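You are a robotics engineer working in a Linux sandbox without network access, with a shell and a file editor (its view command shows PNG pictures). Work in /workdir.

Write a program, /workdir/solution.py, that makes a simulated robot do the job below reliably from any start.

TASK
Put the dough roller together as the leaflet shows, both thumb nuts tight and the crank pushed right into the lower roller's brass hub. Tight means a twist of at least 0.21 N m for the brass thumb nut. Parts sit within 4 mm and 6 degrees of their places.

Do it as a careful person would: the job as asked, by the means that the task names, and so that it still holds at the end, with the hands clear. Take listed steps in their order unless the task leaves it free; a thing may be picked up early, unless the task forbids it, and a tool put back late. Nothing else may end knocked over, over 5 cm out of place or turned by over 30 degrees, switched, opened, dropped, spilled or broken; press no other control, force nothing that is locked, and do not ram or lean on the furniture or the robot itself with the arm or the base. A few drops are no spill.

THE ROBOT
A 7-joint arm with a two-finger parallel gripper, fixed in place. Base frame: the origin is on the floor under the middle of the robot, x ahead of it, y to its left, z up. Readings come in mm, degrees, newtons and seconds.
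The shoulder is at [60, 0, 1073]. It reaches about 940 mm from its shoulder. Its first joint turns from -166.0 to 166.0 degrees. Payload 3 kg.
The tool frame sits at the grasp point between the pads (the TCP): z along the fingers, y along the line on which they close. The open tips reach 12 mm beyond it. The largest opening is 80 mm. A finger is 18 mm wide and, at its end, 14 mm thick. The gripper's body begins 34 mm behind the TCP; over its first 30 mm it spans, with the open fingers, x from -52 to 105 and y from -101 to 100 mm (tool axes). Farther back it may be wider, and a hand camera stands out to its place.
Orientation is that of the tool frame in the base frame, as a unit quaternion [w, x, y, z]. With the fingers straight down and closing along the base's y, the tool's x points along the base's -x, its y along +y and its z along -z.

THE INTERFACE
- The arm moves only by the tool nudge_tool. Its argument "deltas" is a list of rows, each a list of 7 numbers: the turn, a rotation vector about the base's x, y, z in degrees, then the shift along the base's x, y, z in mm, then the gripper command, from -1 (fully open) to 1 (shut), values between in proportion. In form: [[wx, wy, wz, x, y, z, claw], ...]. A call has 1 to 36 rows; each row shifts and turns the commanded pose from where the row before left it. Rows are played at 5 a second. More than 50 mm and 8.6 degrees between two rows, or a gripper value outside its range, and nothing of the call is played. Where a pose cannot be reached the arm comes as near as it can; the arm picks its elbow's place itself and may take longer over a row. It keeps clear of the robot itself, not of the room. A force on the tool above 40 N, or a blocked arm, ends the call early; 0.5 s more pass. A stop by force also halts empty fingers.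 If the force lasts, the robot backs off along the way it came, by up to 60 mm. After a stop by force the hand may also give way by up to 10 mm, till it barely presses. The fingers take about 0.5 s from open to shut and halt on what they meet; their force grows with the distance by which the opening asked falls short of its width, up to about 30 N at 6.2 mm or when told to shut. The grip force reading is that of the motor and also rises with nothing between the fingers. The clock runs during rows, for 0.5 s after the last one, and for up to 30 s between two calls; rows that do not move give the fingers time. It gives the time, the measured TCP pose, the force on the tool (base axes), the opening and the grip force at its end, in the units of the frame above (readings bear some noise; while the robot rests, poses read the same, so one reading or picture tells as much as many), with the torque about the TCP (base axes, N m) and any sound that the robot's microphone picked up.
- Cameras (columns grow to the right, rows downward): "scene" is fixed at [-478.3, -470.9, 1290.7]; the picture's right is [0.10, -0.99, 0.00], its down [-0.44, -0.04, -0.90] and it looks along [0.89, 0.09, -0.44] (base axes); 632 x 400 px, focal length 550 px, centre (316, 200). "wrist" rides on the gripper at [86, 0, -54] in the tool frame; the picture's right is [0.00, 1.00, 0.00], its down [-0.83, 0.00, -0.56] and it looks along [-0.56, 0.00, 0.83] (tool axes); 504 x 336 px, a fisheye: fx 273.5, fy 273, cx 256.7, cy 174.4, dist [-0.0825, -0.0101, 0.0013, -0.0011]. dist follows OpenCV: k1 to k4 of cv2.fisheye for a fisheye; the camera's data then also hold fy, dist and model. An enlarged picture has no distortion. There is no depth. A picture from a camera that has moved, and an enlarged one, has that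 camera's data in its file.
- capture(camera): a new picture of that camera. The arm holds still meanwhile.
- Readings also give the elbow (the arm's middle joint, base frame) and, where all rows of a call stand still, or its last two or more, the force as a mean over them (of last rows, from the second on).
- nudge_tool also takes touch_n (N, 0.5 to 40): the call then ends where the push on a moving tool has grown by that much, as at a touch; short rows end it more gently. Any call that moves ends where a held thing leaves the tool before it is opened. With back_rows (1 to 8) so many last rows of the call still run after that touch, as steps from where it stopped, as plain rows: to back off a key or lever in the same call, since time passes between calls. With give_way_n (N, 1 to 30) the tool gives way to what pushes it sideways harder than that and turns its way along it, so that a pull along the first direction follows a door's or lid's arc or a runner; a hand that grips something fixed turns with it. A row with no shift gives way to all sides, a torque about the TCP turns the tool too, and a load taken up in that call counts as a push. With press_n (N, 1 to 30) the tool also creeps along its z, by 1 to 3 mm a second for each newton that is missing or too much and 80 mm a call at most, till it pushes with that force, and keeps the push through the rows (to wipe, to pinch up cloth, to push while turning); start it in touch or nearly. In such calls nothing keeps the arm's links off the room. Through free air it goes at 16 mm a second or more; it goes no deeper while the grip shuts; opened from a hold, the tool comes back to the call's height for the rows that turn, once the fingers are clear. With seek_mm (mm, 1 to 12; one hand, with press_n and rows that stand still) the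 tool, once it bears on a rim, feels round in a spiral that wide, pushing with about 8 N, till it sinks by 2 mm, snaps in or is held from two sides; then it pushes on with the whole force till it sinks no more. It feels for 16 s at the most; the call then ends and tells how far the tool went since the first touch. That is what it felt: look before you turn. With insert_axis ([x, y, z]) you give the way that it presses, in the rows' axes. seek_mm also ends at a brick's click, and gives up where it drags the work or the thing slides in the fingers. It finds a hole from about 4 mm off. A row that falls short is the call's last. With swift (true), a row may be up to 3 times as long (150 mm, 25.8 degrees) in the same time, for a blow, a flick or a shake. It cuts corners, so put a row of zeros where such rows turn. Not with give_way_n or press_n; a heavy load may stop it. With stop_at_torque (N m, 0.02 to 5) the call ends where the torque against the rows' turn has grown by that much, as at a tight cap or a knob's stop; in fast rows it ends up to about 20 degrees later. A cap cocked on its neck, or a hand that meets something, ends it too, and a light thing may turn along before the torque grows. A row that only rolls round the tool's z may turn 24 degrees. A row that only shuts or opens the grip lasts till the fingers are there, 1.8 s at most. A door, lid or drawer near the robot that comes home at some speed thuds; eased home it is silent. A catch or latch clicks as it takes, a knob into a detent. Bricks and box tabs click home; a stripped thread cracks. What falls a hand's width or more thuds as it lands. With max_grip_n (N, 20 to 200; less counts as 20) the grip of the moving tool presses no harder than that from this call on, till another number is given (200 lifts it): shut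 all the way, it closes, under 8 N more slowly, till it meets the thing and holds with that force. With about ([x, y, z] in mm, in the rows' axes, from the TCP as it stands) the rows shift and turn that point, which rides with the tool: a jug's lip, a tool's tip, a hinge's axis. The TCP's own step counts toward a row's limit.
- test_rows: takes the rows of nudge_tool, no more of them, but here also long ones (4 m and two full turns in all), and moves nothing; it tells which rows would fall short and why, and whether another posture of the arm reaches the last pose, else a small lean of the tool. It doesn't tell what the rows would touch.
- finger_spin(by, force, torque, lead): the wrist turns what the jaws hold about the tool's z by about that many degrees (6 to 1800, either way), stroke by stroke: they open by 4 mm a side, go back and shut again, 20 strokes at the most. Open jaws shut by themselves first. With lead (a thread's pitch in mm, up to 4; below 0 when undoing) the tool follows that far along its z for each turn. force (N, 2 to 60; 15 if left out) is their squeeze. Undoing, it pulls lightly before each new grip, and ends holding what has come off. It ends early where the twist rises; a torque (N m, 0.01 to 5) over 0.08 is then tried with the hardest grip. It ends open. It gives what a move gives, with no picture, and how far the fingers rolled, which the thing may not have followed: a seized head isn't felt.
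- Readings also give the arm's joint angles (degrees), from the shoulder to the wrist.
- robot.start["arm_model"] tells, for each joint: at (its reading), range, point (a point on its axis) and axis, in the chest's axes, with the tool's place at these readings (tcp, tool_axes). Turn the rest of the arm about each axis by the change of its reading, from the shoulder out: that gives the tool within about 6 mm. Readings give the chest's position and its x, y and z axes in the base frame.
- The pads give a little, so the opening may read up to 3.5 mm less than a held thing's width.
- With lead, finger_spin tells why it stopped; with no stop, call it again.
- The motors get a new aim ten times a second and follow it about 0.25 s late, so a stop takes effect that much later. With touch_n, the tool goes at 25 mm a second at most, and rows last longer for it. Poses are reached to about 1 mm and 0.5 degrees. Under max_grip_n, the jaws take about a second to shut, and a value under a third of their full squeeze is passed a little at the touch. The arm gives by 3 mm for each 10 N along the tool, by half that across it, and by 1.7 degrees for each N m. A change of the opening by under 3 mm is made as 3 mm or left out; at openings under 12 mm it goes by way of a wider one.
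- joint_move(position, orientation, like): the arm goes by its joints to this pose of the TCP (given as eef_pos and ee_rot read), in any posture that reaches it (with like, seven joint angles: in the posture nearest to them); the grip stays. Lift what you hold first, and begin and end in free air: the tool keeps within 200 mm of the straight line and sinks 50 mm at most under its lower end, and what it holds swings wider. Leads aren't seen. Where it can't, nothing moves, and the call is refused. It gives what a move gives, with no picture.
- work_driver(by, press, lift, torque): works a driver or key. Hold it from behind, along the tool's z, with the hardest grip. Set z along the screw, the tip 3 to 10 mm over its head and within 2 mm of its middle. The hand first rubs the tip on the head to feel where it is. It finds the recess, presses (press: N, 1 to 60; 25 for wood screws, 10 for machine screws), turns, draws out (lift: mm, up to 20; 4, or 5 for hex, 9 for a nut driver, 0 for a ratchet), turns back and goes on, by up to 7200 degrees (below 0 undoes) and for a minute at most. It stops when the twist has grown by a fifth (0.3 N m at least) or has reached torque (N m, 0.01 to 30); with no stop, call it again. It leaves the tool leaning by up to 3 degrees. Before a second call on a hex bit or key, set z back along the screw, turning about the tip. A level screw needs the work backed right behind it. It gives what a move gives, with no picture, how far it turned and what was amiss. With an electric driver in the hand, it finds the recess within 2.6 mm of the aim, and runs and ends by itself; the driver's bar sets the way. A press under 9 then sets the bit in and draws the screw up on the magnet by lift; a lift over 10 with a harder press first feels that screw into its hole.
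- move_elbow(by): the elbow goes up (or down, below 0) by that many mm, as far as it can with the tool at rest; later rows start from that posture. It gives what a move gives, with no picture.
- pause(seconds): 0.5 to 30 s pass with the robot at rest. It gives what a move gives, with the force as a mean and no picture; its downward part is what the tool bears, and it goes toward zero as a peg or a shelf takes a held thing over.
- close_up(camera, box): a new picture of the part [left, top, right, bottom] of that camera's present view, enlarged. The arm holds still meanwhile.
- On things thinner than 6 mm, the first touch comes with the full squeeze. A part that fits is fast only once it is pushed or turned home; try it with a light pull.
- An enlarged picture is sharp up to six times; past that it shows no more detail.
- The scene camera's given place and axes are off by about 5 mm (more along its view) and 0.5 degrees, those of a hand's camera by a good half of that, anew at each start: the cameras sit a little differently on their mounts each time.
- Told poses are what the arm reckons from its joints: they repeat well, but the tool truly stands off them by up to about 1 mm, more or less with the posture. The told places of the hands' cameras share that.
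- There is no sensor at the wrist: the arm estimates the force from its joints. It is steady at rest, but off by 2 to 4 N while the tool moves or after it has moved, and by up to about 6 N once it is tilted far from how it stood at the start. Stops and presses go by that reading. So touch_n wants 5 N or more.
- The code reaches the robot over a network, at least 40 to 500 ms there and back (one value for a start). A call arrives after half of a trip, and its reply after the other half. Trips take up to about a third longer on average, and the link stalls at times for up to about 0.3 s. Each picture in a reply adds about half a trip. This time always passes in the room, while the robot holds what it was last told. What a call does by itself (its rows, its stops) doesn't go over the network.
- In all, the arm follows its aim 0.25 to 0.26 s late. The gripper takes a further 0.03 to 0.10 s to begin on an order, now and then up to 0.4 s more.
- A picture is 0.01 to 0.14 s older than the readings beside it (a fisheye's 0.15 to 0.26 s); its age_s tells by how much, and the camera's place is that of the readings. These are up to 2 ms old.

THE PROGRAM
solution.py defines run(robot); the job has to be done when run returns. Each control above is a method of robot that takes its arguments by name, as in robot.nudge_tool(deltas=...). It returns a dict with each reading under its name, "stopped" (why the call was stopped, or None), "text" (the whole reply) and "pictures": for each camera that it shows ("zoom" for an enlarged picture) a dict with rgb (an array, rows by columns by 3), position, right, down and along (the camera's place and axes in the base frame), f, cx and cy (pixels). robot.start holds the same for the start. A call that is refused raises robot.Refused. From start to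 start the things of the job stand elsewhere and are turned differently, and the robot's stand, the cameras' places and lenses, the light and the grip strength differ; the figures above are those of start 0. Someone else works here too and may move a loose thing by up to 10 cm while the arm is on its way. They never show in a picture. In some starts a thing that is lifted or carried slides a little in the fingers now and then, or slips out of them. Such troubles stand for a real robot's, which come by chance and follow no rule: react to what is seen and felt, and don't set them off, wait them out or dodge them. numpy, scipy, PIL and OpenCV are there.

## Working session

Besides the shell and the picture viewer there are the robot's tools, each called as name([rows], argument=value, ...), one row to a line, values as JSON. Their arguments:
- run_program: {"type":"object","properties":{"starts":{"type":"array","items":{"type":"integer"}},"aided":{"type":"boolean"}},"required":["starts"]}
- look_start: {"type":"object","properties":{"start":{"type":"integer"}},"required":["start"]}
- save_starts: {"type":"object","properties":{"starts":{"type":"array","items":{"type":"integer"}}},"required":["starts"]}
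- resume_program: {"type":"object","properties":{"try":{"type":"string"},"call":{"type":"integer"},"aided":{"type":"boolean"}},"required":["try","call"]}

Start 0 reads:
time_s: 0.0
eef_pos: [424.3, -14.3, 1033.3]
ee_rot: [0.0, 0.0, 1.0, 0.0]
ft_force: [0.0, 0.0, 0.0]
wrist_torque: [0.0, 0.0, 0.0]
finger_gap: 79.9
grip_force: 0.0
joint angles: [-1.0, -30.2, -1.2, 154.3, -0.7, 55.8, -1.6]
elbow: [-27.1, 0.1, 1388.0]
chest position: [0.0, 0.1, 1072.9]
chest axes: [[1.0, 0.0, 0.0], [0.0, 1.0, 0.0], [0.0, 0.0, 1.0]]
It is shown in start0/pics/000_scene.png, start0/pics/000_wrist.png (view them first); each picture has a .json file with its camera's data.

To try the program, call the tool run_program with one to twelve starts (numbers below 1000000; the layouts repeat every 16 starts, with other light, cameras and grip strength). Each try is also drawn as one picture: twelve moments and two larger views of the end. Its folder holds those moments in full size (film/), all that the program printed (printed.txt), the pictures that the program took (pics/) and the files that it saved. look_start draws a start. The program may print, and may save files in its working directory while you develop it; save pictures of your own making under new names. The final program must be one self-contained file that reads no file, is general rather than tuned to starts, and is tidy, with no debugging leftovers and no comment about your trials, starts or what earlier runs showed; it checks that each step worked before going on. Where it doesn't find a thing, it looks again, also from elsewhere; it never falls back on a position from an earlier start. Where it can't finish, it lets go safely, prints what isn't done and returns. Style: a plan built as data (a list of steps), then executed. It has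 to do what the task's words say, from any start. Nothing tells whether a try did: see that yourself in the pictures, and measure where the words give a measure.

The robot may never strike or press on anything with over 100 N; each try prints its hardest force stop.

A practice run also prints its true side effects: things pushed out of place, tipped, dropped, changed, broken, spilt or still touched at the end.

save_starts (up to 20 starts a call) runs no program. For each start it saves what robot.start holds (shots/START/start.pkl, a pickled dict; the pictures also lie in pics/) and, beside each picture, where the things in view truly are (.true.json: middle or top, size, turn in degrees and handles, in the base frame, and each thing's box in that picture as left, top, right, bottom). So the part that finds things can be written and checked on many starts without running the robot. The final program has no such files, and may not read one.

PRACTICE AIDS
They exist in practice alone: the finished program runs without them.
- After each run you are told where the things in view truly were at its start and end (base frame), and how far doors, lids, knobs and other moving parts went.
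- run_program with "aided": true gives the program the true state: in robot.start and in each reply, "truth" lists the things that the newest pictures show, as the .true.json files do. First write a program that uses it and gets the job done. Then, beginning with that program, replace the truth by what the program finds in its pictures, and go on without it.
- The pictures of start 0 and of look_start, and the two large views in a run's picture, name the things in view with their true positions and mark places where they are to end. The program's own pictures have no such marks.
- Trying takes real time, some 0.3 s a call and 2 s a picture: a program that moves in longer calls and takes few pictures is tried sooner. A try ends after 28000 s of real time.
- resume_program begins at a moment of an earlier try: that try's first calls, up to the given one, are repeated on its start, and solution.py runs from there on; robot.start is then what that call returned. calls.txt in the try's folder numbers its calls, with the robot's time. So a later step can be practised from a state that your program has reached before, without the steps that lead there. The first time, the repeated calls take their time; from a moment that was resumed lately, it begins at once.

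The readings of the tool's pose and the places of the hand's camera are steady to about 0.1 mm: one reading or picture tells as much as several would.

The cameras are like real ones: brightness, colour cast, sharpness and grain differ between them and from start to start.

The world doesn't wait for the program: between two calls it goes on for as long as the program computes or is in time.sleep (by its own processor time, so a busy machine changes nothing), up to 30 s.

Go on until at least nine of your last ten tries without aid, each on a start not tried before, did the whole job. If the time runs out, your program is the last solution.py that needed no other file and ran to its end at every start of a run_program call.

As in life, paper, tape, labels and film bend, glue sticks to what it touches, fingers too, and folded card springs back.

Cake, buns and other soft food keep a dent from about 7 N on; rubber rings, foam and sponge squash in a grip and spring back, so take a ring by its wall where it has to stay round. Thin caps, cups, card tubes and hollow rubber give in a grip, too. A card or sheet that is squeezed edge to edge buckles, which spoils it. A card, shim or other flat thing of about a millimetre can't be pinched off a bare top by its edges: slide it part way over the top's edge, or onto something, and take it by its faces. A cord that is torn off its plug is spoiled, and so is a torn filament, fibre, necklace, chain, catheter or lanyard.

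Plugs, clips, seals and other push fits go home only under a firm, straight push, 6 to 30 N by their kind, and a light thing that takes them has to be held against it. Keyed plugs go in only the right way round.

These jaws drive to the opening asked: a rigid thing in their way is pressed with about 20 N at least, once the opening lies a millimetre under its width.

```bash
cd /workdir; ls -laR . | head -50; cat start0/pics/*.json
```

```text
.:
total 16
drwxr-xr-x  4 agent agent 4096 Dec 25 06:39 .
drwxr-xr-x 22 root  root  4096 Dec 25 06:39 ..
drwxr-xr-x  2 agent agent 4096 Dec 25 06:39 pics
drwxr-xr-x  3 agent agent 4096 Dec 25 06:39 start0

./pics:
total 8
drwxr-xr-x 2 agent agent 4096 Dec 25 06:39 .
drwxr-xr-x 4 agent agent 4096 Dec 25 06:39 ..

./start0:
total 12
drwxr-xr-x 3 agent agent 4096 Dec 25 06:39 .
drwxr-xr-x 4 agent agent 4096 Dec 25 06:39 ..
drwxr-xr-x 2 agent agent 4096 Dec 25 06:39 pics

./start0/pics:
total 620
drwxr-xr-x 2 agent agent   4096 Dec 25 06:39 .
drwxr-xr-x 3 agent agent   4096 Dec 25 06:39 ..
-rw-r--r-- 1 agent agent    198 Jan  1  1970 000_scene.json
-rw-r--r-- 1 agent agent 368617 Jan  1  1970 000_scene.png
-rw-r--r-- 1 agent agent    273 Jan  1  1970 000_wrist.json
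-rw-r--r-- 1 agent agent 246310 Jan  1  1970 000_wrist.png
{"position": [-478.3, -470.9, 1290.7], "right": [0.1019, -0.9948, 0.0], "down": [-0.4367, -0.0447, -0.8985], "along": [0.8938, 0.0915, -0.4389], "f": 549.5, "cx": 316.0, "cy": 200.0, "age_s": 0.019}{"position": [338.0, -14.2, 1087.4], "right": [0.0009, 1.0, -0.0008], "down": [0.8257, -0.0003, 0.5641], "along": [0.5641, -0.0011, -0.8257], "f": 273.5, "cx": 256.7, "cy": 174.4, "fy": 273.0, "dist": [-0.0825, -0.0101, 0.0013, -0.0011], "model": "fisheye", "age_s": 0.193}
```

View /workdir/start0/pics/000_scene.png

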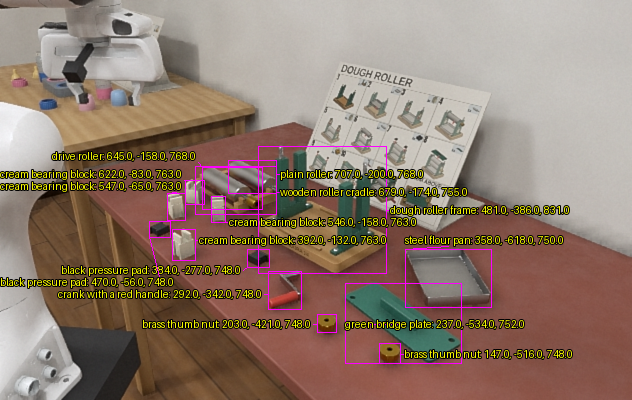

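View /workdir/start0/pics/000_wrist.png

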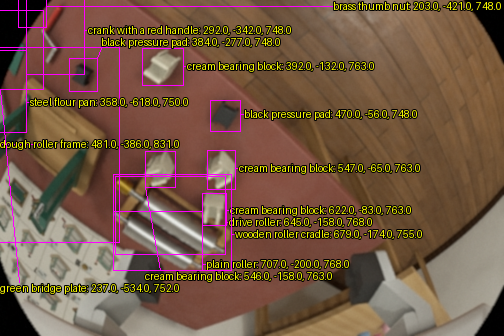

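save_starts(starts=[0,1,2,3,4,5,6,7,8,9,10,11,12,13,14,15])

```text
shots/0: start.pkl, pics/000_scene.true.json, pics/000_wrist.true.json
shots/1: start.pkl, pics/000_scene.true.json, pics/000_wrist.true.json
shots/2: start.pkl, pics/000_scene.true.json, pics/000_wrist.true.json
shots/3: start.pkl, pics/000_scene.true.json, pics/000_wrist.true.json
shots/4: start.pkl, pics/000_scene.true.json, pics/000_wrist.true.json
shots/5: start.pkl, pics/000_scene.true.json, pics/000_wrist.true.json
shots/6: start.pkl, pics/000_scene.true.json, pics/000_wrist.true.json
shots/7: start.pkl, pics/000_scene.true.json, pics/000_wrist.true.json
shots/8: start.pkl, pics/000_scene.true.json, pics/000_wrist.true.json
shots/9: start.pkl, pics/000_scene.true.json, pics/000_wrist.true.json
shots/10: start.pkl, pics/000_scene.true.json, pics/000_wrist.true.json
shots/11: start.pkl, pics/000_scene.true.json, pics/000_wrist.true.json
shots/12: start.pkl, pics/000_scene.true.json, pics/000_wrist.true.json
shots/13: start.pkl, pics/000_scene.true.json, pics/000_wrist.true.json
shots/14: start.pkl, pics/000_scene.true.json, pics/000_wrist.true.json
shots/15: start.pkl, pics/000_scene.true.json, pics/000_wrist.true.json
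```

```bash
cd /workdir; ls -R shots | head -30; nproc; free -g; python3 -V; python3 -c "import cv2, numpy, scipy; print(cv2.__version__, numpy.__version__, scipy.__version__)"; pip list 2>/dev/null
```

```text
shots:
0
1
10
11
12
13
14
15
2
3
4
5
6
7
8
9

shots/0:
pics
start.pkl

shots/0/pics:
000_scene.json
000_scene.png
000_scene.true.json
000_wrist.json
000_wrist.png
000_wrist.true.json

2
               total        used        free      shared  buff/cache   available
Mem:               3           0           3           0           0           3
Swap:              0           0           0
Python 3.13.15
4.12.0 2.3.5 1.16.1
```

```bash
cd /workdir; cat shots/0/pics/000_scene.true.json; echo; python3 -c "
import pickle
d=pickle.load(open('shots/0/start.pkl','rb'))
for k,v in d.items():
    if k=='pictures':
        for c,p in v.items(): print(c,{a:(b.shape if a=='rgb' else b) for a,b in p.items()})
    else: print(k,v)
"
```

```text
{"time_s": 0.0, "things": [{"name": "dough roller frame", "centre": [481.0, -386.0, 831.0], "size": [224.0, 150.0, 182.0], "yaw": -129.0, "tilt": 0, "foot_top_z": [740.0, 922.0], "box": [258, 146, 386, 273]}, {"name": "steel flour pan", "centre": [358.0, -618.0, 750.0], "size": [148.0, 110.0, 20.0], "yaw": -169.0, "tilt": 0, "foot_top_z": [740.0, 760.0], "box": [405, 249, 491, 307]}, {"name": "cream bearing block", "centre": [546.0, -158.0, 763.0], "size": [25.0, 32.0, 47.0], "yaw": 107.0, "tilt": 0, "foot_top_z": [740.0, 787.0], "box": [211, 196, 225, 222]}, {"name": "cream bearing block", "centre": [392.0, -132.0, 763.0], "size": [25.0, 32.0, 47.0], "yaw": 51.0, "tilt": 0, "foot_top_z": [740.0, 787.0], "box": [172, 229, 195, 260]}, {"name": "cream bearing block", "centre": [547.0, -65.0, 763.0], "size": [25.0, 32.0, 47.0], "yaw":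 126.0, "tilt": 0, "foot_top_z": [740.0, 787.0], "box": [167, 193, 185, 220]}, {"name": "cream bearing block", "centre": [622.0, -83.0, 763.0], "size": [25.0, 32.0, 47.0], "yaw": 170.0, "tilt": 0, "foot_top_z": [740.0, 787.0], "box": [185, 180, 204, 204]}, {"name": "black pressure pad", "centre": [384.0, -277.0, 748.0], "size": [25.0, 32.0, 16.0], "yaw": 144.0, "tilt": 0, "foot_top_z": [740.0, 756.0], "box": [247, 249, 269, 267]}, {"name": "black pressure pad", "centre": [470.0, -56.0, 748.0], "size": [25.0, 32.0, 16.0], "yaw": -122.0, "tilt": 0, "foot_top_z": [740.0, 756.0], "box": [149, 221, 170, 237]}, {"name": "drive roller", "centre": [645.0, -158.0, 768.0], "size": [227.0, 45.0, 45.0], "yaw": -134.0, "tilt": 11, "foot_top_z": [741.0, 794.0], "box": [202, 167, 262, 209]}, {"name": "plain roller", "centre": [707.0, -200.0, 768.0], "size": [202.0, 45.0, 45.0], "yaw": -134.0, "tilt": 11, "foot_top_z": [741.0, 794.0], "box": [228, 160, 276, 193]}, {"name": "green bridge plate", "centre": [237.0, -534.0, 752.0], "size": [196.0, 72.0, 24.0], "yaw": -138.0, "tilt": 0, "foot_top_z": [740.0, 764.0], "box": [345, 283, 461, 363]}, {"name": "crank with a red handle", "centre": [292.0, -342.0, 748.0], "size": [85.0, 70.0, 16.0], "yaw": 127.0, "tilt": 0, "foot_top_z": [740.0, 756.0], "box": [268, 271, 301, 309]}, {"name": "brass thumb nut", "centre": [203.0, -421.0, 748.0], "size": [30.0, 29.0, 17.0], "yaw": -36.0, "tilt": 0, "foot_top_z": [740.0, 757.0], "box": [317, 314, 336, 332]}, {"name": "brass thumb nut", "centre": [147.0, -516.0, 748.0], "size": [30.0, 29.0, 17.0], "yaw": 116.0, "tilt": 0, "foot_top_z": [740.0, 757.0], "box": [379, 343, 400, 363]}, {"name": "wooden roller cradle", "centre": [679.0, -174.0, 755.0], "size": [186.0, 130.0, 31.0], "yaw": -134.0, "tilt": 0, "foot_top_z":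 [740.0, 771.0], "box": [195, 166, 276, 214]}]}
stopped None
text time_s: 0.0
eef_pos: [424.3, -14.3, 1033.3]
ee_rot: [0.0, 0.0, 1.0, 0.0]
ft_force: [0.0, 0.0, 0.0]
wrist_torque: [0.0, 0.0, 0.0]
finger_gap: 79.9
grip_force: 0.0
joint angles: [-1.0, -30.2, -1.2, 154.3, -0.7, 55.8, -1.6]
elbow: [-27.1, 0.1, 1388.0]
chest position: [0.0, 0.1, 1072.9]
chest axes: [[1.0, 0.0, 0.0], [0.0, 1.0, 0.0], [0.0, 0.0, 1.0]]
time_s 0.0
eef_pos [424.3, -14.3, 1033.3]
ee_rot [0.0, 0.0, 1.0, 0.0]
ft_force [0.0, 0.0, 0.0]
wrist_torque [0.0, 0.0, 0.0]
finger_gap 79.9
grip_force 0.0
joint angles [-1.0, -30.2, -1.2, 154.3, -0.7, 55.8, -1.6]
elbow [-27.1, 0.1, 1388.0]
chest position [0.0, 0.1, 1072.9]
chest axes [[1.0, 0.0, 0.0], [0.0, 1.0, 0.0], [0.0, 0.0, 1.0]]
scene {'position': array([-478.3, -470.9, 1290.7]), 'right': array([ 0.1019, -0.9948,  0.    ]), 'down': array([-0.4367, -0.0447, -0.8985]), 'along': array([ 0.8938,  0.0915, -0.4389]), 'f': 549.5, 'cx': 316.0, 'cy': 200.0, 'age_s': 0.019, 'rgb': (400, 632, 3)}
wrist {'position': array([ 338. ,  -14.2, 1087.4]), 'right': array([ 9.e-04,  1.e+00, -8.e-04]), 'down': array([ 8.257e-01, -3.000e-04,  5.641e-01]), 'along': array([ 0.5641, -0.0011, -0.8257]), 'f': 273.5, 'cx': 256.7, 'cy': 174.4, 'fy': 273.0, 'dist': array([-0.0825, -0.0101,  0.0013, -0.0011]), 'model': 'fisheye', 'age_s': 0.193, 'rgb': (336, 504, 3)}
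arm_model {'at': [-1.02, -30.16, -1.25, 154.33, -0.75, 55.8, -1.63], 'range': [[-164.0, 164.0], [-99.0, 99.0], [-164.0, 164.0], [6.0, 174.0], [-164.0, 164.0], [-33.0, 179.0], [-209.0, 119.0]], 'point': [[60.0, 0.0, 0.0], [60.0, 0.0, 0.0], [-98.7, 2.8, 273.2], [-27.4, -0.2, 314.7], [336.4, -11.9, 167.2], [336.4, -11.9, 167.2], [424.4, -14.5, 60.3]], 'axis': [[0.0, 0.0, 1.0], [0.0178, 0.9998, 0.0], [-0.5023, 0.0089, 0.8647], [0.0366, 0.9993, 0.0109], [0.827, -0.0241, -0.5617], [0.0292, 0.9996, 0.0001], [0.0005, 0.0001, -1.0]], 'slides': [False, False, False, False, False, False, False], 'tcp': [424.5, -14.5, -39.7], 'tool_axes': [[-1.0, 0.0008, -0.0005], [0.0008, 1.0, 0.0001], [0.0005, 0.0001, -1.0]]}
```

```bash
cd /workdir; python3 -c "
from PIL import Image
for cam,(w,h) in (('scene',(632,400)),('wrist',(504,336))):
  for half in (0,1):
    im=Image.new('RGB',(w*3,h*3))
    for i in range(8):
        im.paste(Image.open(f'shots/{i+8*half}/pics/000_{cam}.png'),((i%3)*w,(i//3)*h))
    im.save(f'/tmp/m_{cam}{half}.png')
"
```

```text
(no output)
```

View /tmp/m_scene0.png

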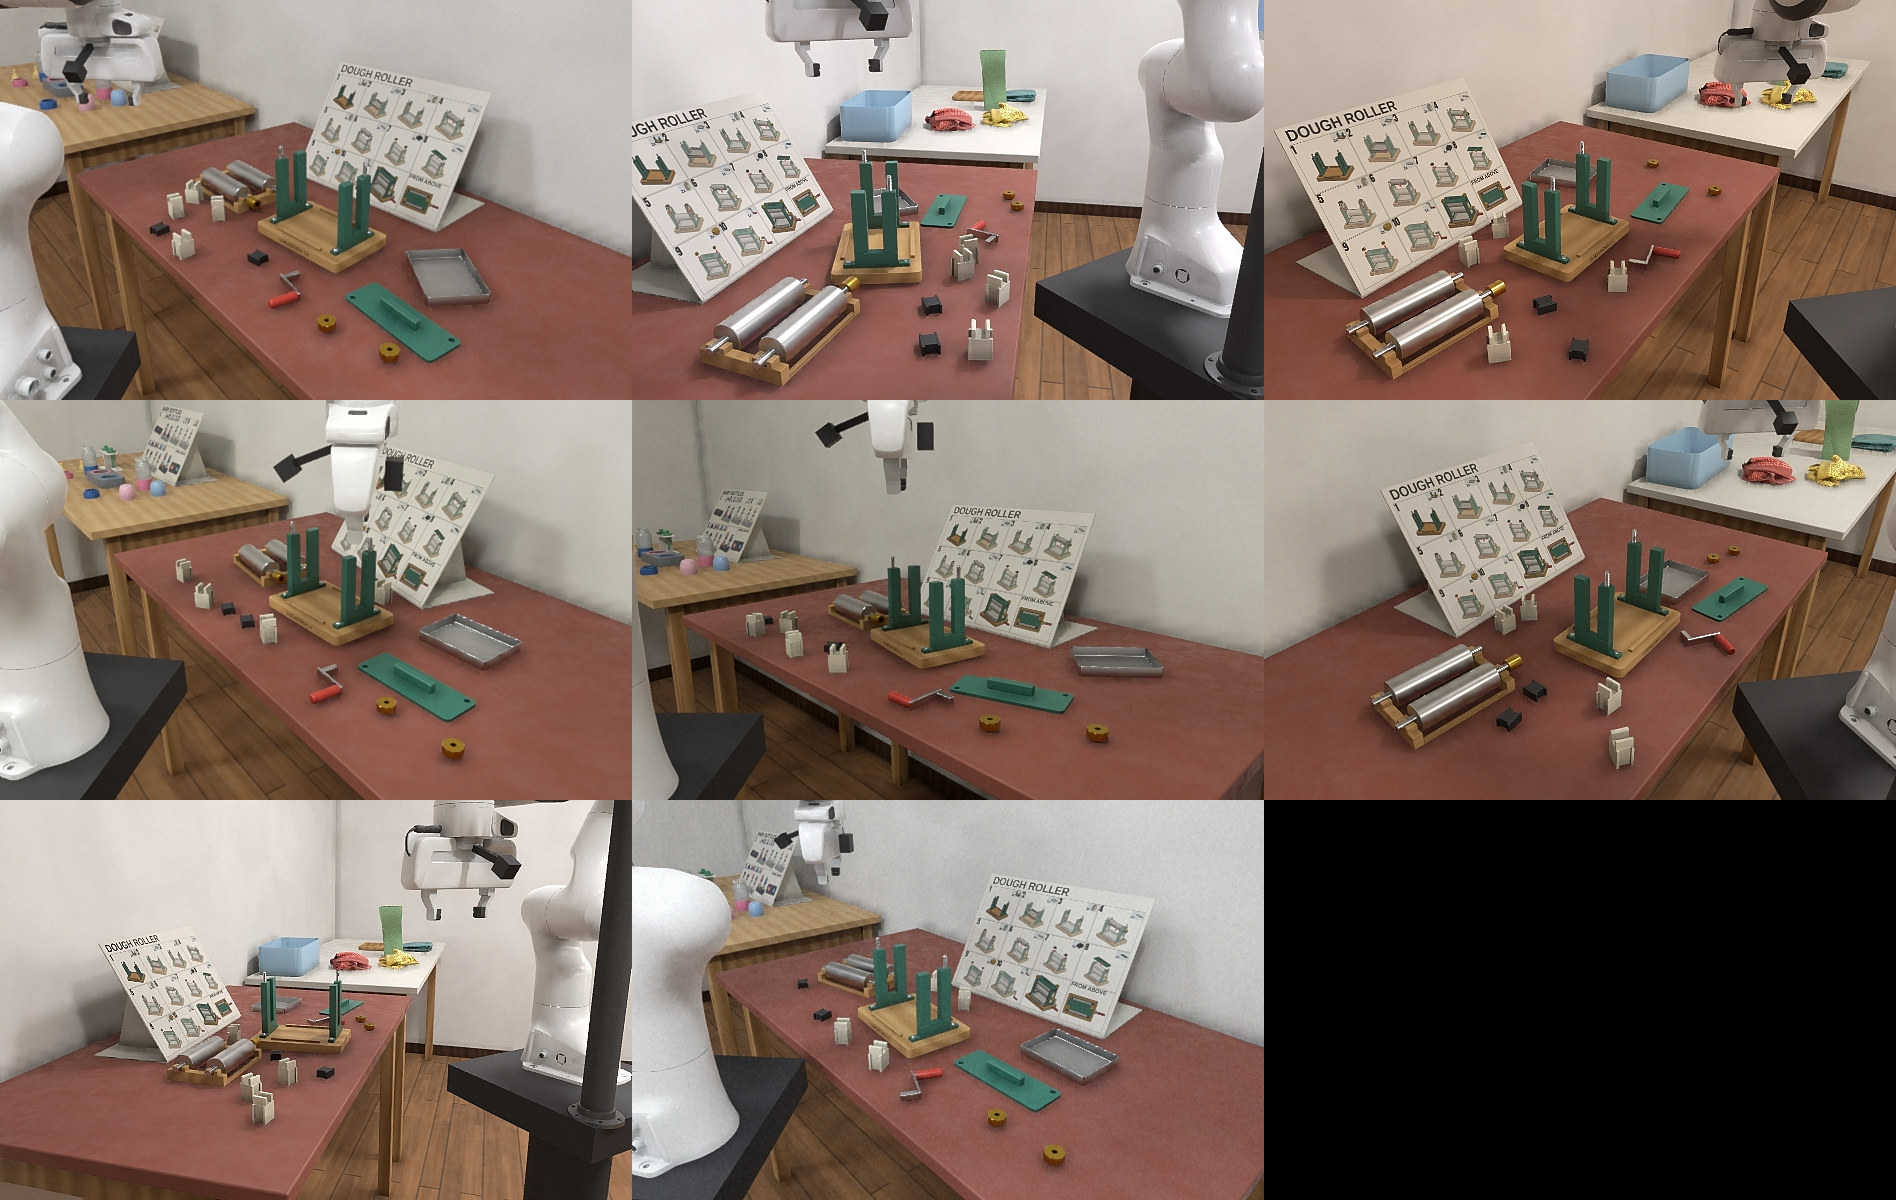

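View /tmp/m_scene1.png

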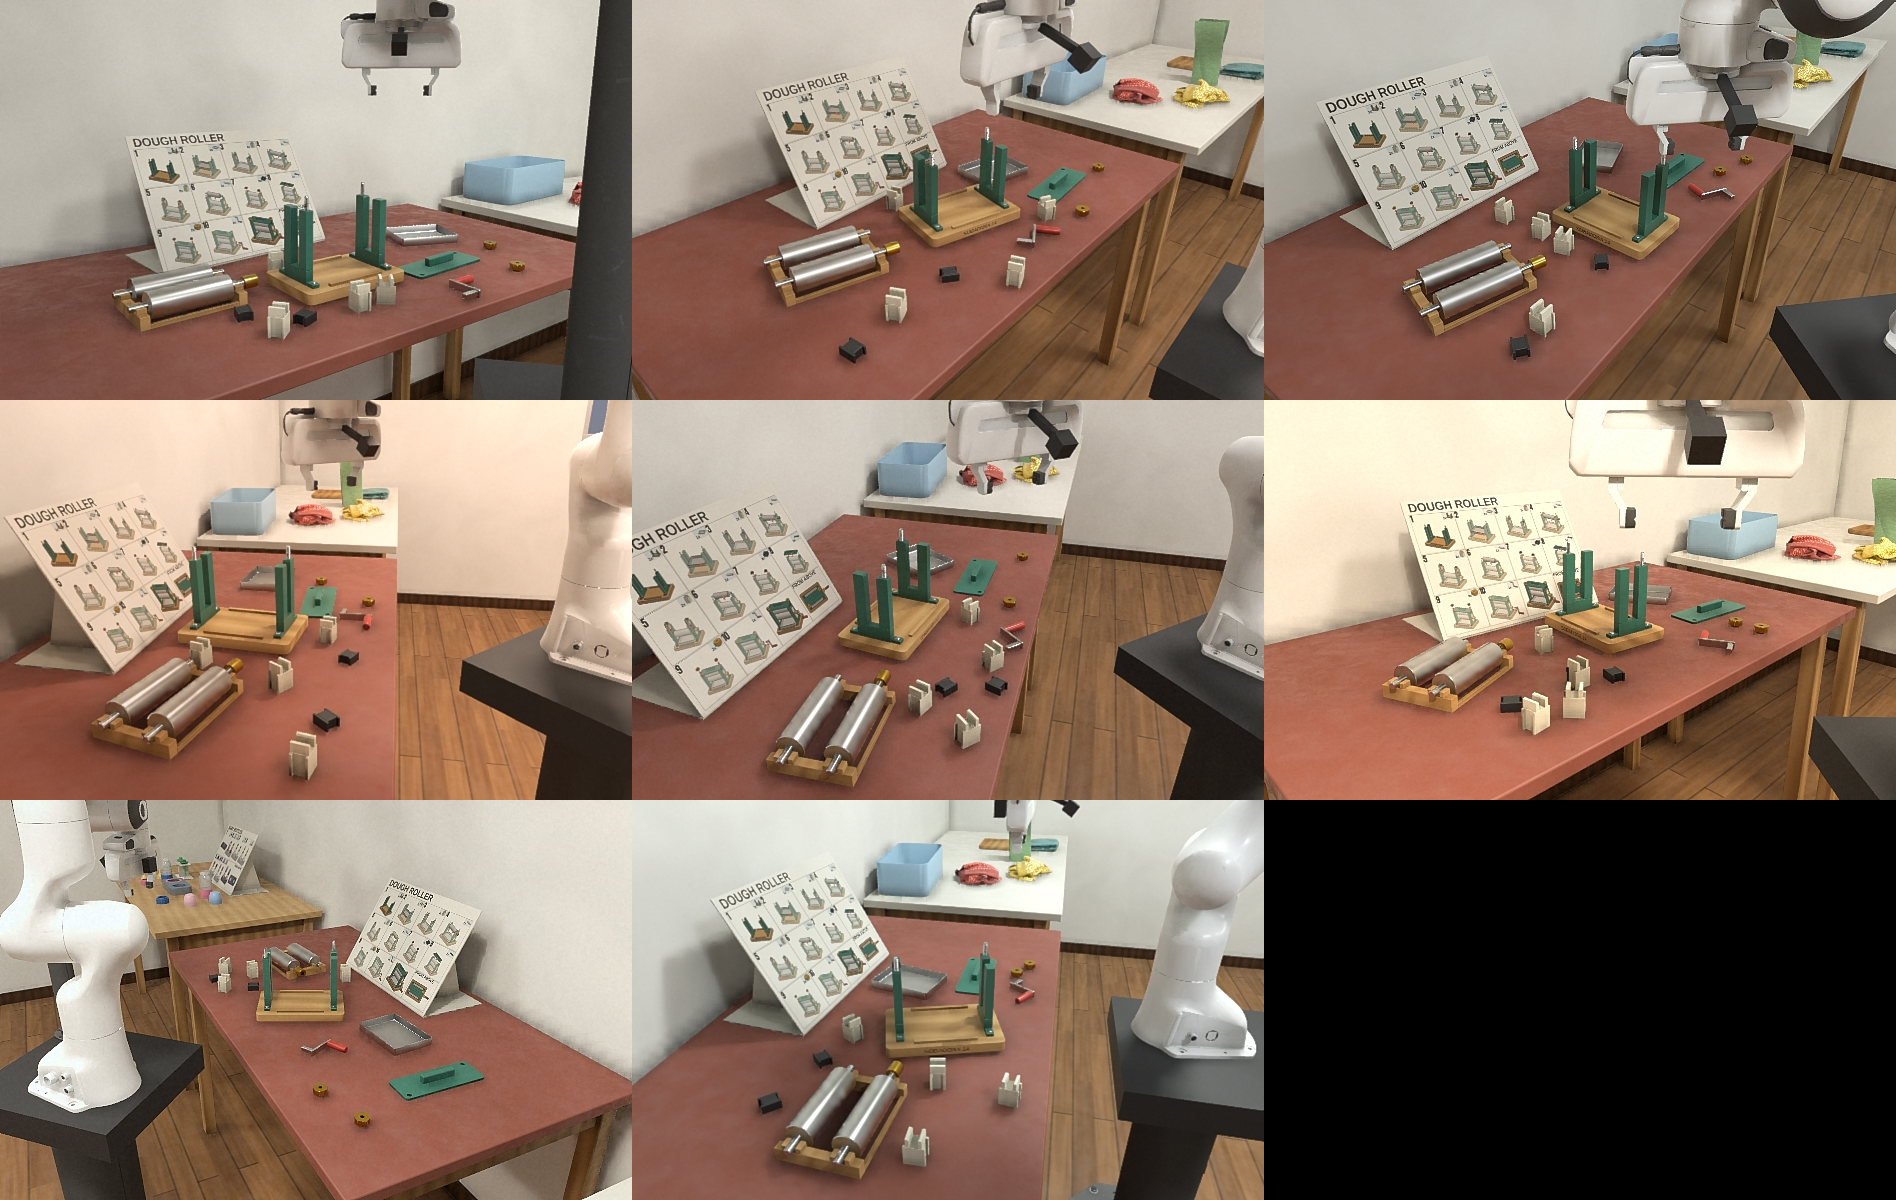

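```bash
cd /workdir; python3 -c "
import json,pickle
for i in range(16):
    d=pickle.load(open(f'shots/{i}/start.pkl','rb'))
    t=json.load(open(f'shots/{i}/pics/000_scene.true.json'))
    print('---',i,d['eef_pos'],d['ee_rot'],d['joint angles'],d['chest position'],d['arm_model']['point'][0], 'cam',d['pictures']['scene']['position'],d['pictures']['scene']['f'], d['pictures']['wrist']['f'])
    print('  '+' | '.join(f\"{x['name'].split()[-1] if 'roller' not in x['name'].split()[-1] else x['name']} {[int(v) for v in x['centre']]} {int(x['yaw'])}\" for x in t['things']))
"
```

```text
--- 0 [424.3, -14.3, 1033.3] [0.0, 0.0, 1.0, 0.0] [-1.0, -30.2, -1.2, 154.3, -0.7, 55.8, -1.6] [0.0, 0.1, 1072.9] [60.0, 0.0, 0.0] cam [-478.3 -470.9 1290.7] 549.5 273.5
  frame [481, -386, 831] -129 | pan [358, -618, 750] -169 | block [546, -158, 763] 107 | block [392, -132, 763] 51 | block [547, -65, 763] 126 | block [622, -83, 763] 170 | pad [384, -277, 748] 144 | pad [470, -56, 748] -122 | drive roller [645, -158, 768] -134 | plain roller [707, -200, 768] -134 | plate [237, -534, 752] -138 | handle [292, -342, 748] 127 | nut [203, -421, 748] -36 | nut [147, -516, 748] 116 | cradle [679, -174, 755] -134
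--- 1 [292.2, 477.5, 1101.6] [0.0, -0.001, 1.0, 0.0] [62.2, -4.1, 1.9, 118.8, 0.1, 65.3, 63.9] [0.1, -0.1, 1073.2] [60.0, 0.0, 0.0] cam [-432.   803.4 1183.7] 549.5 273.5
  frame [403, 382, 831] -31 | pan [628, 249, 750] -11 | block [252, 303, 763] 172 | block [154, 306, 763] 19 | block [293, 260, 763] 80 | block [58, 414, 763] 143 | pad [191, 405, 748] 71 | pad [108, 462, 748] 67 | drive roller [227, 581, 768] -57 | plain roller [282, 633, 768] -57 | plate [527, 152, 752] -45 | handle [364, 167, 748] -67 | nut [440, 14, 748] -27 | nut [507, -19, 748] 44 | cradle [250, 612, 755] -57 | leaflet [611, 585, 873] -52
--- 2 [405.8, 175.2, 1015.6] [0.0, 0.0, 1.0, 0.0] [26.1, -24.0, 0.8, 152.2, 0.4, 51.9, 26.5] [-0.0, 0.1, 1073.0] [60.0, 0.0, 0.0] cam [-489.6  710.3 1290.4] 549.5 273.5
  frame [414, 541, 831] -45 | pan [732, 488, 750] -123 | block [257, 487, 763] -12 | block [127, 698, 763] 2 | block [389, 732, 763] -64 | block [477, 669, 763] 2 | pad [110, 584, 748] 69 | pad [223, 617, 748] 14 | drive roller [194, 774, 768] -54 | plain roller [247, 827, 768] -54 | plate [552, 303, 752] -40 | handle [321, 397, 748] -120 | nut [570, 167, 748] -52 | nut [753, 256, 748] -33
--- 3 [467.3, 129.8, 1030.9] [0.0, -0.002, 1.0, 0.0] [16.7, -17.9, 1.0, 144.3, 0.3, 53.7, 17.3] [0.1, -0.1, 1073.1] [60.0, 0.0, 0.0] cam [ 531.1 -556.  1243.1] 549.5 273.5
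  frame [385, 435, 831] -42 | pan [653, 356, 750] -41 | block [120, 439, 763] -96 | block [24, 566, 763] -130 | block [487, 520, 763] -128 | block [289, 316, 763] -153 | pad [233, 368, 748] -156 | pad [178, 416, 748] 28 | drive roller [190, 632, 768] -51 | plain roller [240, 688, 768] -51 | plate [556, 206, 752] -41 | handle [415, 179, 748] -137 | nut [516, 129, 748] 7 | nut [609, 47, 748] -145
--- 4 [376.1, 234.3, 1082.6] [0.0, 0.0, 1.0, 0.0] [36.3, -27.8, 0.2, 144.9, 0.1, 62.9, 36.5] [0.2, 0.1, 1072.8] [60.0, 0.0, 0.0] cam [ 452.4 -554.9 1109.6] 549.5 273.5
  frame [396, 528, 831] -57 | pan [754, 415, 750] 177 | block [243, 398, 763] -90 | block [137, 482, 763] -148 | block [12, 618, 763] -21 | block [81, 636, 763] -105 | pad [209, 507, 748] 82 | pad [7, 706, 748] -152 | drive roller [222, 728, 768] -53 | plain roller [273, 783, 768] -53 | plate [548, 287, 752] -27 | handle [403, 257, 748] 137 | nut [506, 164, 748] -52 | nut [651, 134, 748] -23
--- 5 [388.6, 142.8, 1066.4] [0.0, 0.0, 1.0, 0.0] [22.0, -33.8, 1.4, 151.9, 0.9, 61.9, 22.7] [0.0, -0.0, 1073.0] [60.0, 0.0, 0.0] cam [-478.7  560.9 1312.1] 521.8 273.5
  frame [332, 382, 831] -44 | pan [510, 226, 750] 132 | block [140, 439, 763] -143 | block [387, 596, 763] -142 | block [425, 548, 763] 174 | block [33, 441, 763] 98 | pad [187, 552, 748] -50 | pad [127, 595, 748] -131 | drive roller [179, 665, 768] -53 | plain roller [231, 720, 768] -53 | plate [432, 119, 752] -53 | handle [277, 229, 748] -169 | nut [605, 95, 748] -14 | nut [639, 28, 748] -127
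--- 6 [-58.4, 413.2, 1096.2] [0.0, 0.0, 1.0, -0.001] [73.6, -24.9, 29.4, 137.2, 13.1, 65.5, 95.1] [0.1, -0.1, 1073.0] [60.0, 0.0, 0.0] cam [-719.4 1018.9 1157.7] 549.5 273.5
  frame [459, 430, 831] 49 | pan [827, 334, 750] -47 | block [237, 573, 763] -73 | block [191, 670, 763] -66 | block [96, 684, 763] -143 | block [535, 581, 763] 54 | pad [230, 489, 748] 29 | pad [380, 536, 748] -114 | drive roller [368, 640, 768] -46 | plain roller [413, 700, 768] -46 | plate [720, 160, 752] 126 | handle [582, 295, 748] -161 | nut [477, 218, 748] -24 | nut [558, 195, 748] 115
--- 7 [161.6, 482.8, 1039.2] [0.0, 0.0, 1.0, 0.0] [77.1, -7.2, 1.0, 131.8, 0.1, 55.3, 78.0] [0.0, -0.1, 1073.2] [60.0, 0.0, 0.0] cam [ 483.5 -559.8 1222.8] 484.7 273.5
  frame [348, 360, 831] -51 | pan [659, 253, 750] -46 | block [309, 202, 763] 164 | block [455, 468, 763] -4 | block [219, 290, 763] -180 | block [386, 569, 763] -102 | pad [145, 388, 748] 154 | pad [40, 562, 748] 19 | drive roller [170, 571, 768] -32 | plain roller [200, 640, 768] -32 | plate [538, 177, 752] -44 | handle [395, 140, 748] 19 | nut [521, 54, 748] 83 | nut [598, -22, 748] 151 | cradle [179, 608, 755] -32
--- 8 [421.6, 336.6, 1103.1] [0.0, 0.0, 1.0, 0.0] [42.5, -10.5, 0.5, 125.7, 0.1, 64.8, 42.9] [0.1, 0.0, 1073.0] [60.0, 0.0, 0.0] cam [-558.5  304.9 1100.7] 549.5 273.5
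  frame [430, 446, 831] 136 | pan [778, 283, 750] -64 | block [462, 571, 763] -60 | block [191, 498, 763] -95 | block [349, 348, 763] 8 | block [309, 388, 763] -52 | pad [239, 568, 748] -59 | pad [241, 468, 748] -114 | drive roller [258, 655, 768] -43 | plain roller [299, 718, 768] -43 | plate [571, 247, 752] -41 | handle [428, 202, 748] -45 | nut [567, 92, 748] -59 | nut [716, 127, 748] -121
--- 9 [417.2, 247.5, 1093.1] [0.0, 0.0, 1.0, 0.0] [33.9, -20.6, 0.8, 137.1, 0.3, 63.5, 34.5] [0.0, 0.1, 1073.0] [60.0, 0.0, 0.0] cam [  53.7  803.1 1296. ] 496.3 273.5
  frame [646, 84, 831] -105 | pan [727, -146, 750] 79 | block [507, -44, 763] -114 | block [521, 390, 763] 28 | block [783, 146, 763] 16 | block [428, 188, 763] -158 | pad [508, 490, 748] 95 | pad [522, 259, 748] -35 | drive roller [666, 388, 768] -107 | plain roller [741, 378, 768] -107 | plate [566, -196, 752] -84 | handle [471, 42, 748] -150 | nut [454, -107, 748] -100 | nut [532, -342, 748] 179
--- 10 [164.9, 381.7, 1046.0] [-0.001, 0.001, 1.0, 0.0] [73.0, -24.9, 1.5, 148.1, 0.8, 56.8, 74.1] [0.0, -0.1, 1073.0] [60.0, 0.0, 0.0] cam [-395.7  627.9 1312.9] 493.8 273.5
  frame [445, 428, 831] -137 | pan [756, 410, 750] -24 | block [426, 583, 763] -126 | block [171, 601, 763] -46 | block [495, 654, 763] -42 | block [370, 544, 763] -31 | pad [131, 637, 748] 97 | pad [315, 481, 748] 84 | drive roller [255, 687, 768] -61 | plain roller [314, 734, 768] -61 | plate [660, 232, 752] 132 | handle [533, 186, 748] 17 | nut [624, 129, 748] -147 | nut [676, 36, 748] 91
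--- 11 [401.7, 328.9, 1040.6] [0.0, 0.0, 1.0, 0.0] [43.8, -10.4, 0.1, 135.2, 0.0, 55.3, 43.9] [-0.1, 0.2, 1073.0] [60.0, 0.0, 0.0] cam [-350.4  920.2 1165.8] 514.1 273.5
  frame [496, 473, 831] 40 | pan [756, 258, 750] -47 | block [427, 599, 763] 29 | block [276, 531, 763] -170 | block [373, 359, 763] -146 | block [87, 619, 763] 33 | pad [282, 382, 748] -160 | pad [149, 535, 748] -87 | drive roller [284, 669, 768] -59 | plain roller [341, 718, 768] -59 | plate [554, 245, 752] -42 | handle [415, 254, 748] 134 | nut [471, 165, 748] -57 | nut [658, 160, 748] -140
--- 12 [167.6, 493.1, 1108.3] [0.0, 0.0, 1.0, 0.0] [76.8, -8.9, 0.9, 123.1, 0.1, 65.8, 77.6] [0.1, 0.1, 1072.9] [60.0, 0.0, 0.0] cam [-416.1  931.9 1309.1] 516.8 273.5
  frame [447, 563, 831] -52 | pan [700, 383, 750] -167 | block [190, 638, 763] -154 | block [89, 608, 763] -177 | block [230, 468, 763] 7 | block [392, 418, 763] 104 | pad [170, 500, 748] 113 | pad [209, 578, 748] -167 | drive roller [185, 742, 768] -42 | plain roller [226, 805, 768] -42 | plate [562, 294, 752] -45 | handle [283, 378, 748] -88 | nut [401, 309, 748] -29 | nut [592, 132, 748] -13
--- 13 [-70.7, 470.5, 1069.9] [0.0, 0.0, 1.0, 0.0] [57.0, -14.5, 46.1, 129.8, 11.9, 60.9, 96.3] [0.0, 0.2, 1073.2] [60.0, 0.0, 0.0] cam [-573.8  553.6 1138.4] 549.5 273.5
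  frame [522, 522, 831] -141 | pan [782, 418, 750] -104 | block [259, 568, 763] -138 | block [161, 571, 763] -3 | block [120, 624, 763] 53 | block [411, 636, 763] 118 | pad [175, 667, 748] 7 | pad [286, 507, 748] -60 | drive roller [267, 741, 768] -22 | plain roller [283, 814, 768] -22 | plate [663, 267, 752] 130 | handle [449, 297, 748] -17 | nut [566, 230, 748] 1 | nut [527, 187, 748] 97
--- 14 [-154.0, 485.7, 1027.9] [0.0, 0.0, 1.0, 0.0] [112.0, -0.1, 1.8, 125.4, 0.0, 54.7, 113.8] [0.1, 0.2, 1072.8] [60.0, 0.0, 0.0] cam [ 772.6 -755.6 1381.4] 549.5 273.5
  frame [315, 470, 831] -161 | pan [580, 401, 750] -42 | block [65, 517, 763] -180 | block [4, 638, 763] -91 | block [96, 638, 763] -133 | block [369, 700, 763] -152 | pad [138, 552, 748] 112 | pad [3, 570, 748] -137 | drive roller [168, 722, 768] -41 | plain roller [207, 786, 768] -41 | plate [702, 242, 752] -137 | handle [442, 280, 748] -19 | nut [487, 118, 748] 128 | nut [591, 52, 748] 167
--- 15 [393.0, -101.3, 1079.1] [0.0, 0.0, 1.0, 0.0] [-15.9, -36.6, -1.0, 152.0, -0.6, 64.6, -16.4] [0.0, -0.1, 1072.9] [60.0, 0.0, 0.0] cam [ 305.9  913.  1276.4] 492.5 273.5
  frame [502, 109, 831] -161 | pan [628, -86, 750] 166 | block [348, 282, 763] 82 | block [463, 435, 763] 92 | block [669, 164, 763] 60 | block [473, 266, 763] -167 | pad [692, 251, 748] -132 | pad [722, 382, 748] 136 | drive roller [550, 381, 768] -93 | plain roller [624, 389, 768] -93 | plate [480, -165, 752] -90 | handle [370, -95, 748] 58 | nut [385, -187, 748] -92 | nut [357, -240, 748] 29
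```

look_start(start=2)

```text
time_s: 0.0
eef_pos: [405.8, 175.2, 1015.6]
ee_rot: [0.0, 0.0, 1.0, 0.0]
ft_force: [0.0, 0.0, 0.0]
wrist_torque: [0.0, 0.0, 0.0]
finger_gap: 79.9
grip_force: 0.0
joint angles: [26.1, -24.0, 0.8, 152.2, 0.4, 51.9, 26.5]
elbow: [12.0, -21.9, 1395.0]
chest position: [-0.0, 0.1, 1073.0]
chest axes: [[1.0, 0.0, 0.0], [0.0, 1.0, 0.0], [0.0, 0.0, 1.0]]
pictures: runs/002_start2/pics/000_scene.png, runs/002_start2/pics/000_wrist.png
```

View /workdir/runs/002_start2/pics/000_scene.png

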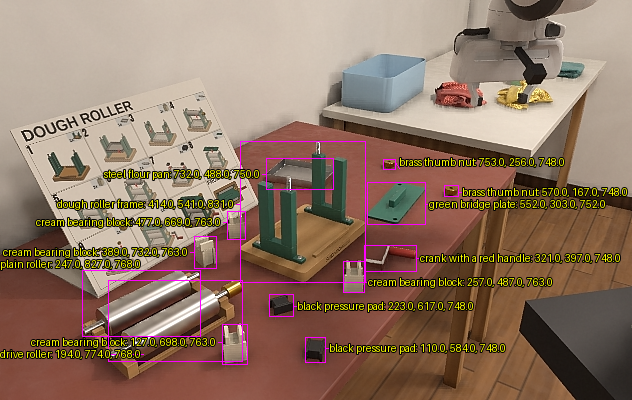

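```bash
cd /workdir; cat > solution.py <<'EOF'
import numpy as np
def run(robot):
    for box in ([0,70,260,300],[10,120,110,220],[80,100,180,200],[130,90,230,190],[30,180,130,290],[100,170,200,270],[160,140,260,240],[230,135,380,285],[70,260,250,385],[320,230,430,300]):
        r=robot.close_up(camera='scene',box=box)
        print(r['text'], r['pictures']['zoom']['rgb'].shape, r['pictures']['zoom']['f'])
EOF
```

```text
(no output)
```

run_program(starts=[2])

```text
start 2: the program ran to its end; ended at 5 s after 10 calls; force stops 0; side effects: none; picture: runs/003_start2/film.png
truly, at the start (base frame, mm): dough roller frame middle [414.0, 541.0, 831.0], turned -45.0 degrees; steel flour pan middle [732.0, 488.0, 750.0], turned -123.0 degrees; cream bearing block middle [257.0, 487.0, 763.0], turned -12.0 degrees; cream bearing block middle [127.0, 698.0, 763.0], turned 2.0 degrees; cream bearing block middle [389.0, 732.0, 763.0], turned -64.0 degrees; cream bearing block middle [477.0, 669.0, 763.0], turned 2.0 degrees; black pressure pad middle [110.0, 584.0, 748.0], turned 69.0 degrees; black pressure pad middle [223.0, 617.0, 748.0], turned 14.0 degrees; drive roller middle [194.0, 774.0, 768.0], turned -54.0 degrees; plain roller middle [247.0, 827.0, 768.0], turned -54.0 degrees; green bridge plate middle [552.0, 303.0, 752.0], turned -40.0 degrees; crank with a red handle middle [321.0, 397.0, 748.0], turned -120.0 degrees; brass thumb nut middle [570.0, 167.0, 748.0], turned -52.0 degrees; brass thumb nut middle [753.0, 256.0, 748.0], turned -33.0 degrees
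truly, at the end (base frame, mm): dough roller frame middle [414.0, 541.0, 831.0], turned -45.0 degrees; steel flour pan middle [732.0, 488.0, 750.0], turned -123.0 degrees; cream bearing block middle [257.0, 487.0, 763.0], turned -12.0 degrees; cream bearing block middle [127.0, 698.0, 763.0], turned 2.0 degrees; cream bearing block middle [389.0, 732.0, 763.0], turned -64.0 degrees; cream bearing block middle [477.0, 669.0, 763.0], turned 2.0 degrees; black pressure pad middle [110.0, 584.0, 748.0], turned 69.0 degrees; black pressure pad middle [223.0, 617.0, 748.0], turned 14.0 degrees; drive roller middle [194.0, 774.0, 768.0], turned -54.0 degrees; plain roller middle [247.0, 827.0, 768.0], turned -54.0 degrees; green bridge plate middle [552.0, 303.0, 752.0], turned -40.0 degrees; crank with a red handle middle [321.0, 397.0, 748.0], turned -120.0 degrees; brass thumb nut middle [570.0, 167.0, 748.0], turned -52.0 degrees; brass thumb nut middle [753.0, 256.0, 748.0], turned -33.0 degrees
1.74 times; it has an f, cx and cy of its own (400, 632, 3) 955.6
4.00 times; it has an f, cx and cy of its own (400, 632, 3) 2198.0
4.00 times; it has an f, cx and cy of its own (400, 632, 3) 2198.0
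4.00 times; it has an f, cx and cy of its own (400, 632, 3) 2198.0
3.64 times; it has an f, cx and cy of its own (400, 632, 3) 1998.2
4.00 times; it has an f, cx and cy of its own (400, 632, 3) 2198.0
4.00 times; it has an f, cx and cy of its own (400, 632, 3) 2198.0
2.67 times; it has an f, cx and cy of its own (400, 632, 3) 1465.3
3.20 times; it has an f, cx and cy of its own (400, 632, 3) 1758.4
5.71 times; it has an f, cx and cy of its own (400, 632, 3) 3140.0
```

```bash
cd /workdir; ls runs/003_start2 runs/003_start2/pics; cat runs/003_start2/calls.txt; mkdir -p tools; cat > tools/mont.py <<'EOF'
import sys
from PIL import Image, ImageDraw
# mont.py out cols scale files...
out,cols,scale=sys.argv[1],int(sys.argv[2]),float(sys.argv[3])
ims=[Image.open(f).convert('RGB') for f in sys.argv[4:]]
ims=[i.resize((int(i.width*scale),int(i.height*scale)),Image.LANCZOS) for i in ims]
w=max(i.width for i in ims);h=max(i.height for i in ims)
rows=(len(ims)+cols-1)//cols
m=Image.new('RGB',(w*cols,h*rows))
for k,(i,f) in enumerate(zip(ims,sys.argv[4:])):
    m.paste(i,((k%cols)*w,(k//cols)*h))
    ImageDraw.Draw(m).text(((k%cols)*w+3,(k//cols)*h+3),f.split('/')[-1],fill=(255,255,0))
m.save(out)
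EOF
python3 tools/mont.py /tmp/m.png 2 1.4 $(ls runs/003_start2/pics/*zoom*.png | sed -n 2,7p)
```

```text
runs/003_start2:
calls.txt
film
film.png
pics
printed.txt
solution.py

runs/003_start2/pics:
000_scene.json
000_scene.png
000_wrist.json
000_wrist.png
001_zoom.json
001_zoom.png
002_zoom.json
002_zoom.png
003_zoom.json
003_zoom.png
004_zoom.json
004_zoom.png
005_zoom.json
005_zoom.png
006_zoom.json
006_zoom.png
007_zoom.json
007_zoom.png
008_zoom.json
008_zoom.png
009_zoom.json
009_zoom.png
010_zoom.json
010_zoom.png
1 0.2 s close_up
2 0.8 s close_up
3 1.3 s close_up
4 1.9 s close_up
5 2.4 s close_up
6 2.9 s close_up
7 3.5 s close_up
8 4.0 s close_up
9 4.6 s close_up
10 5.0 s close_up
```

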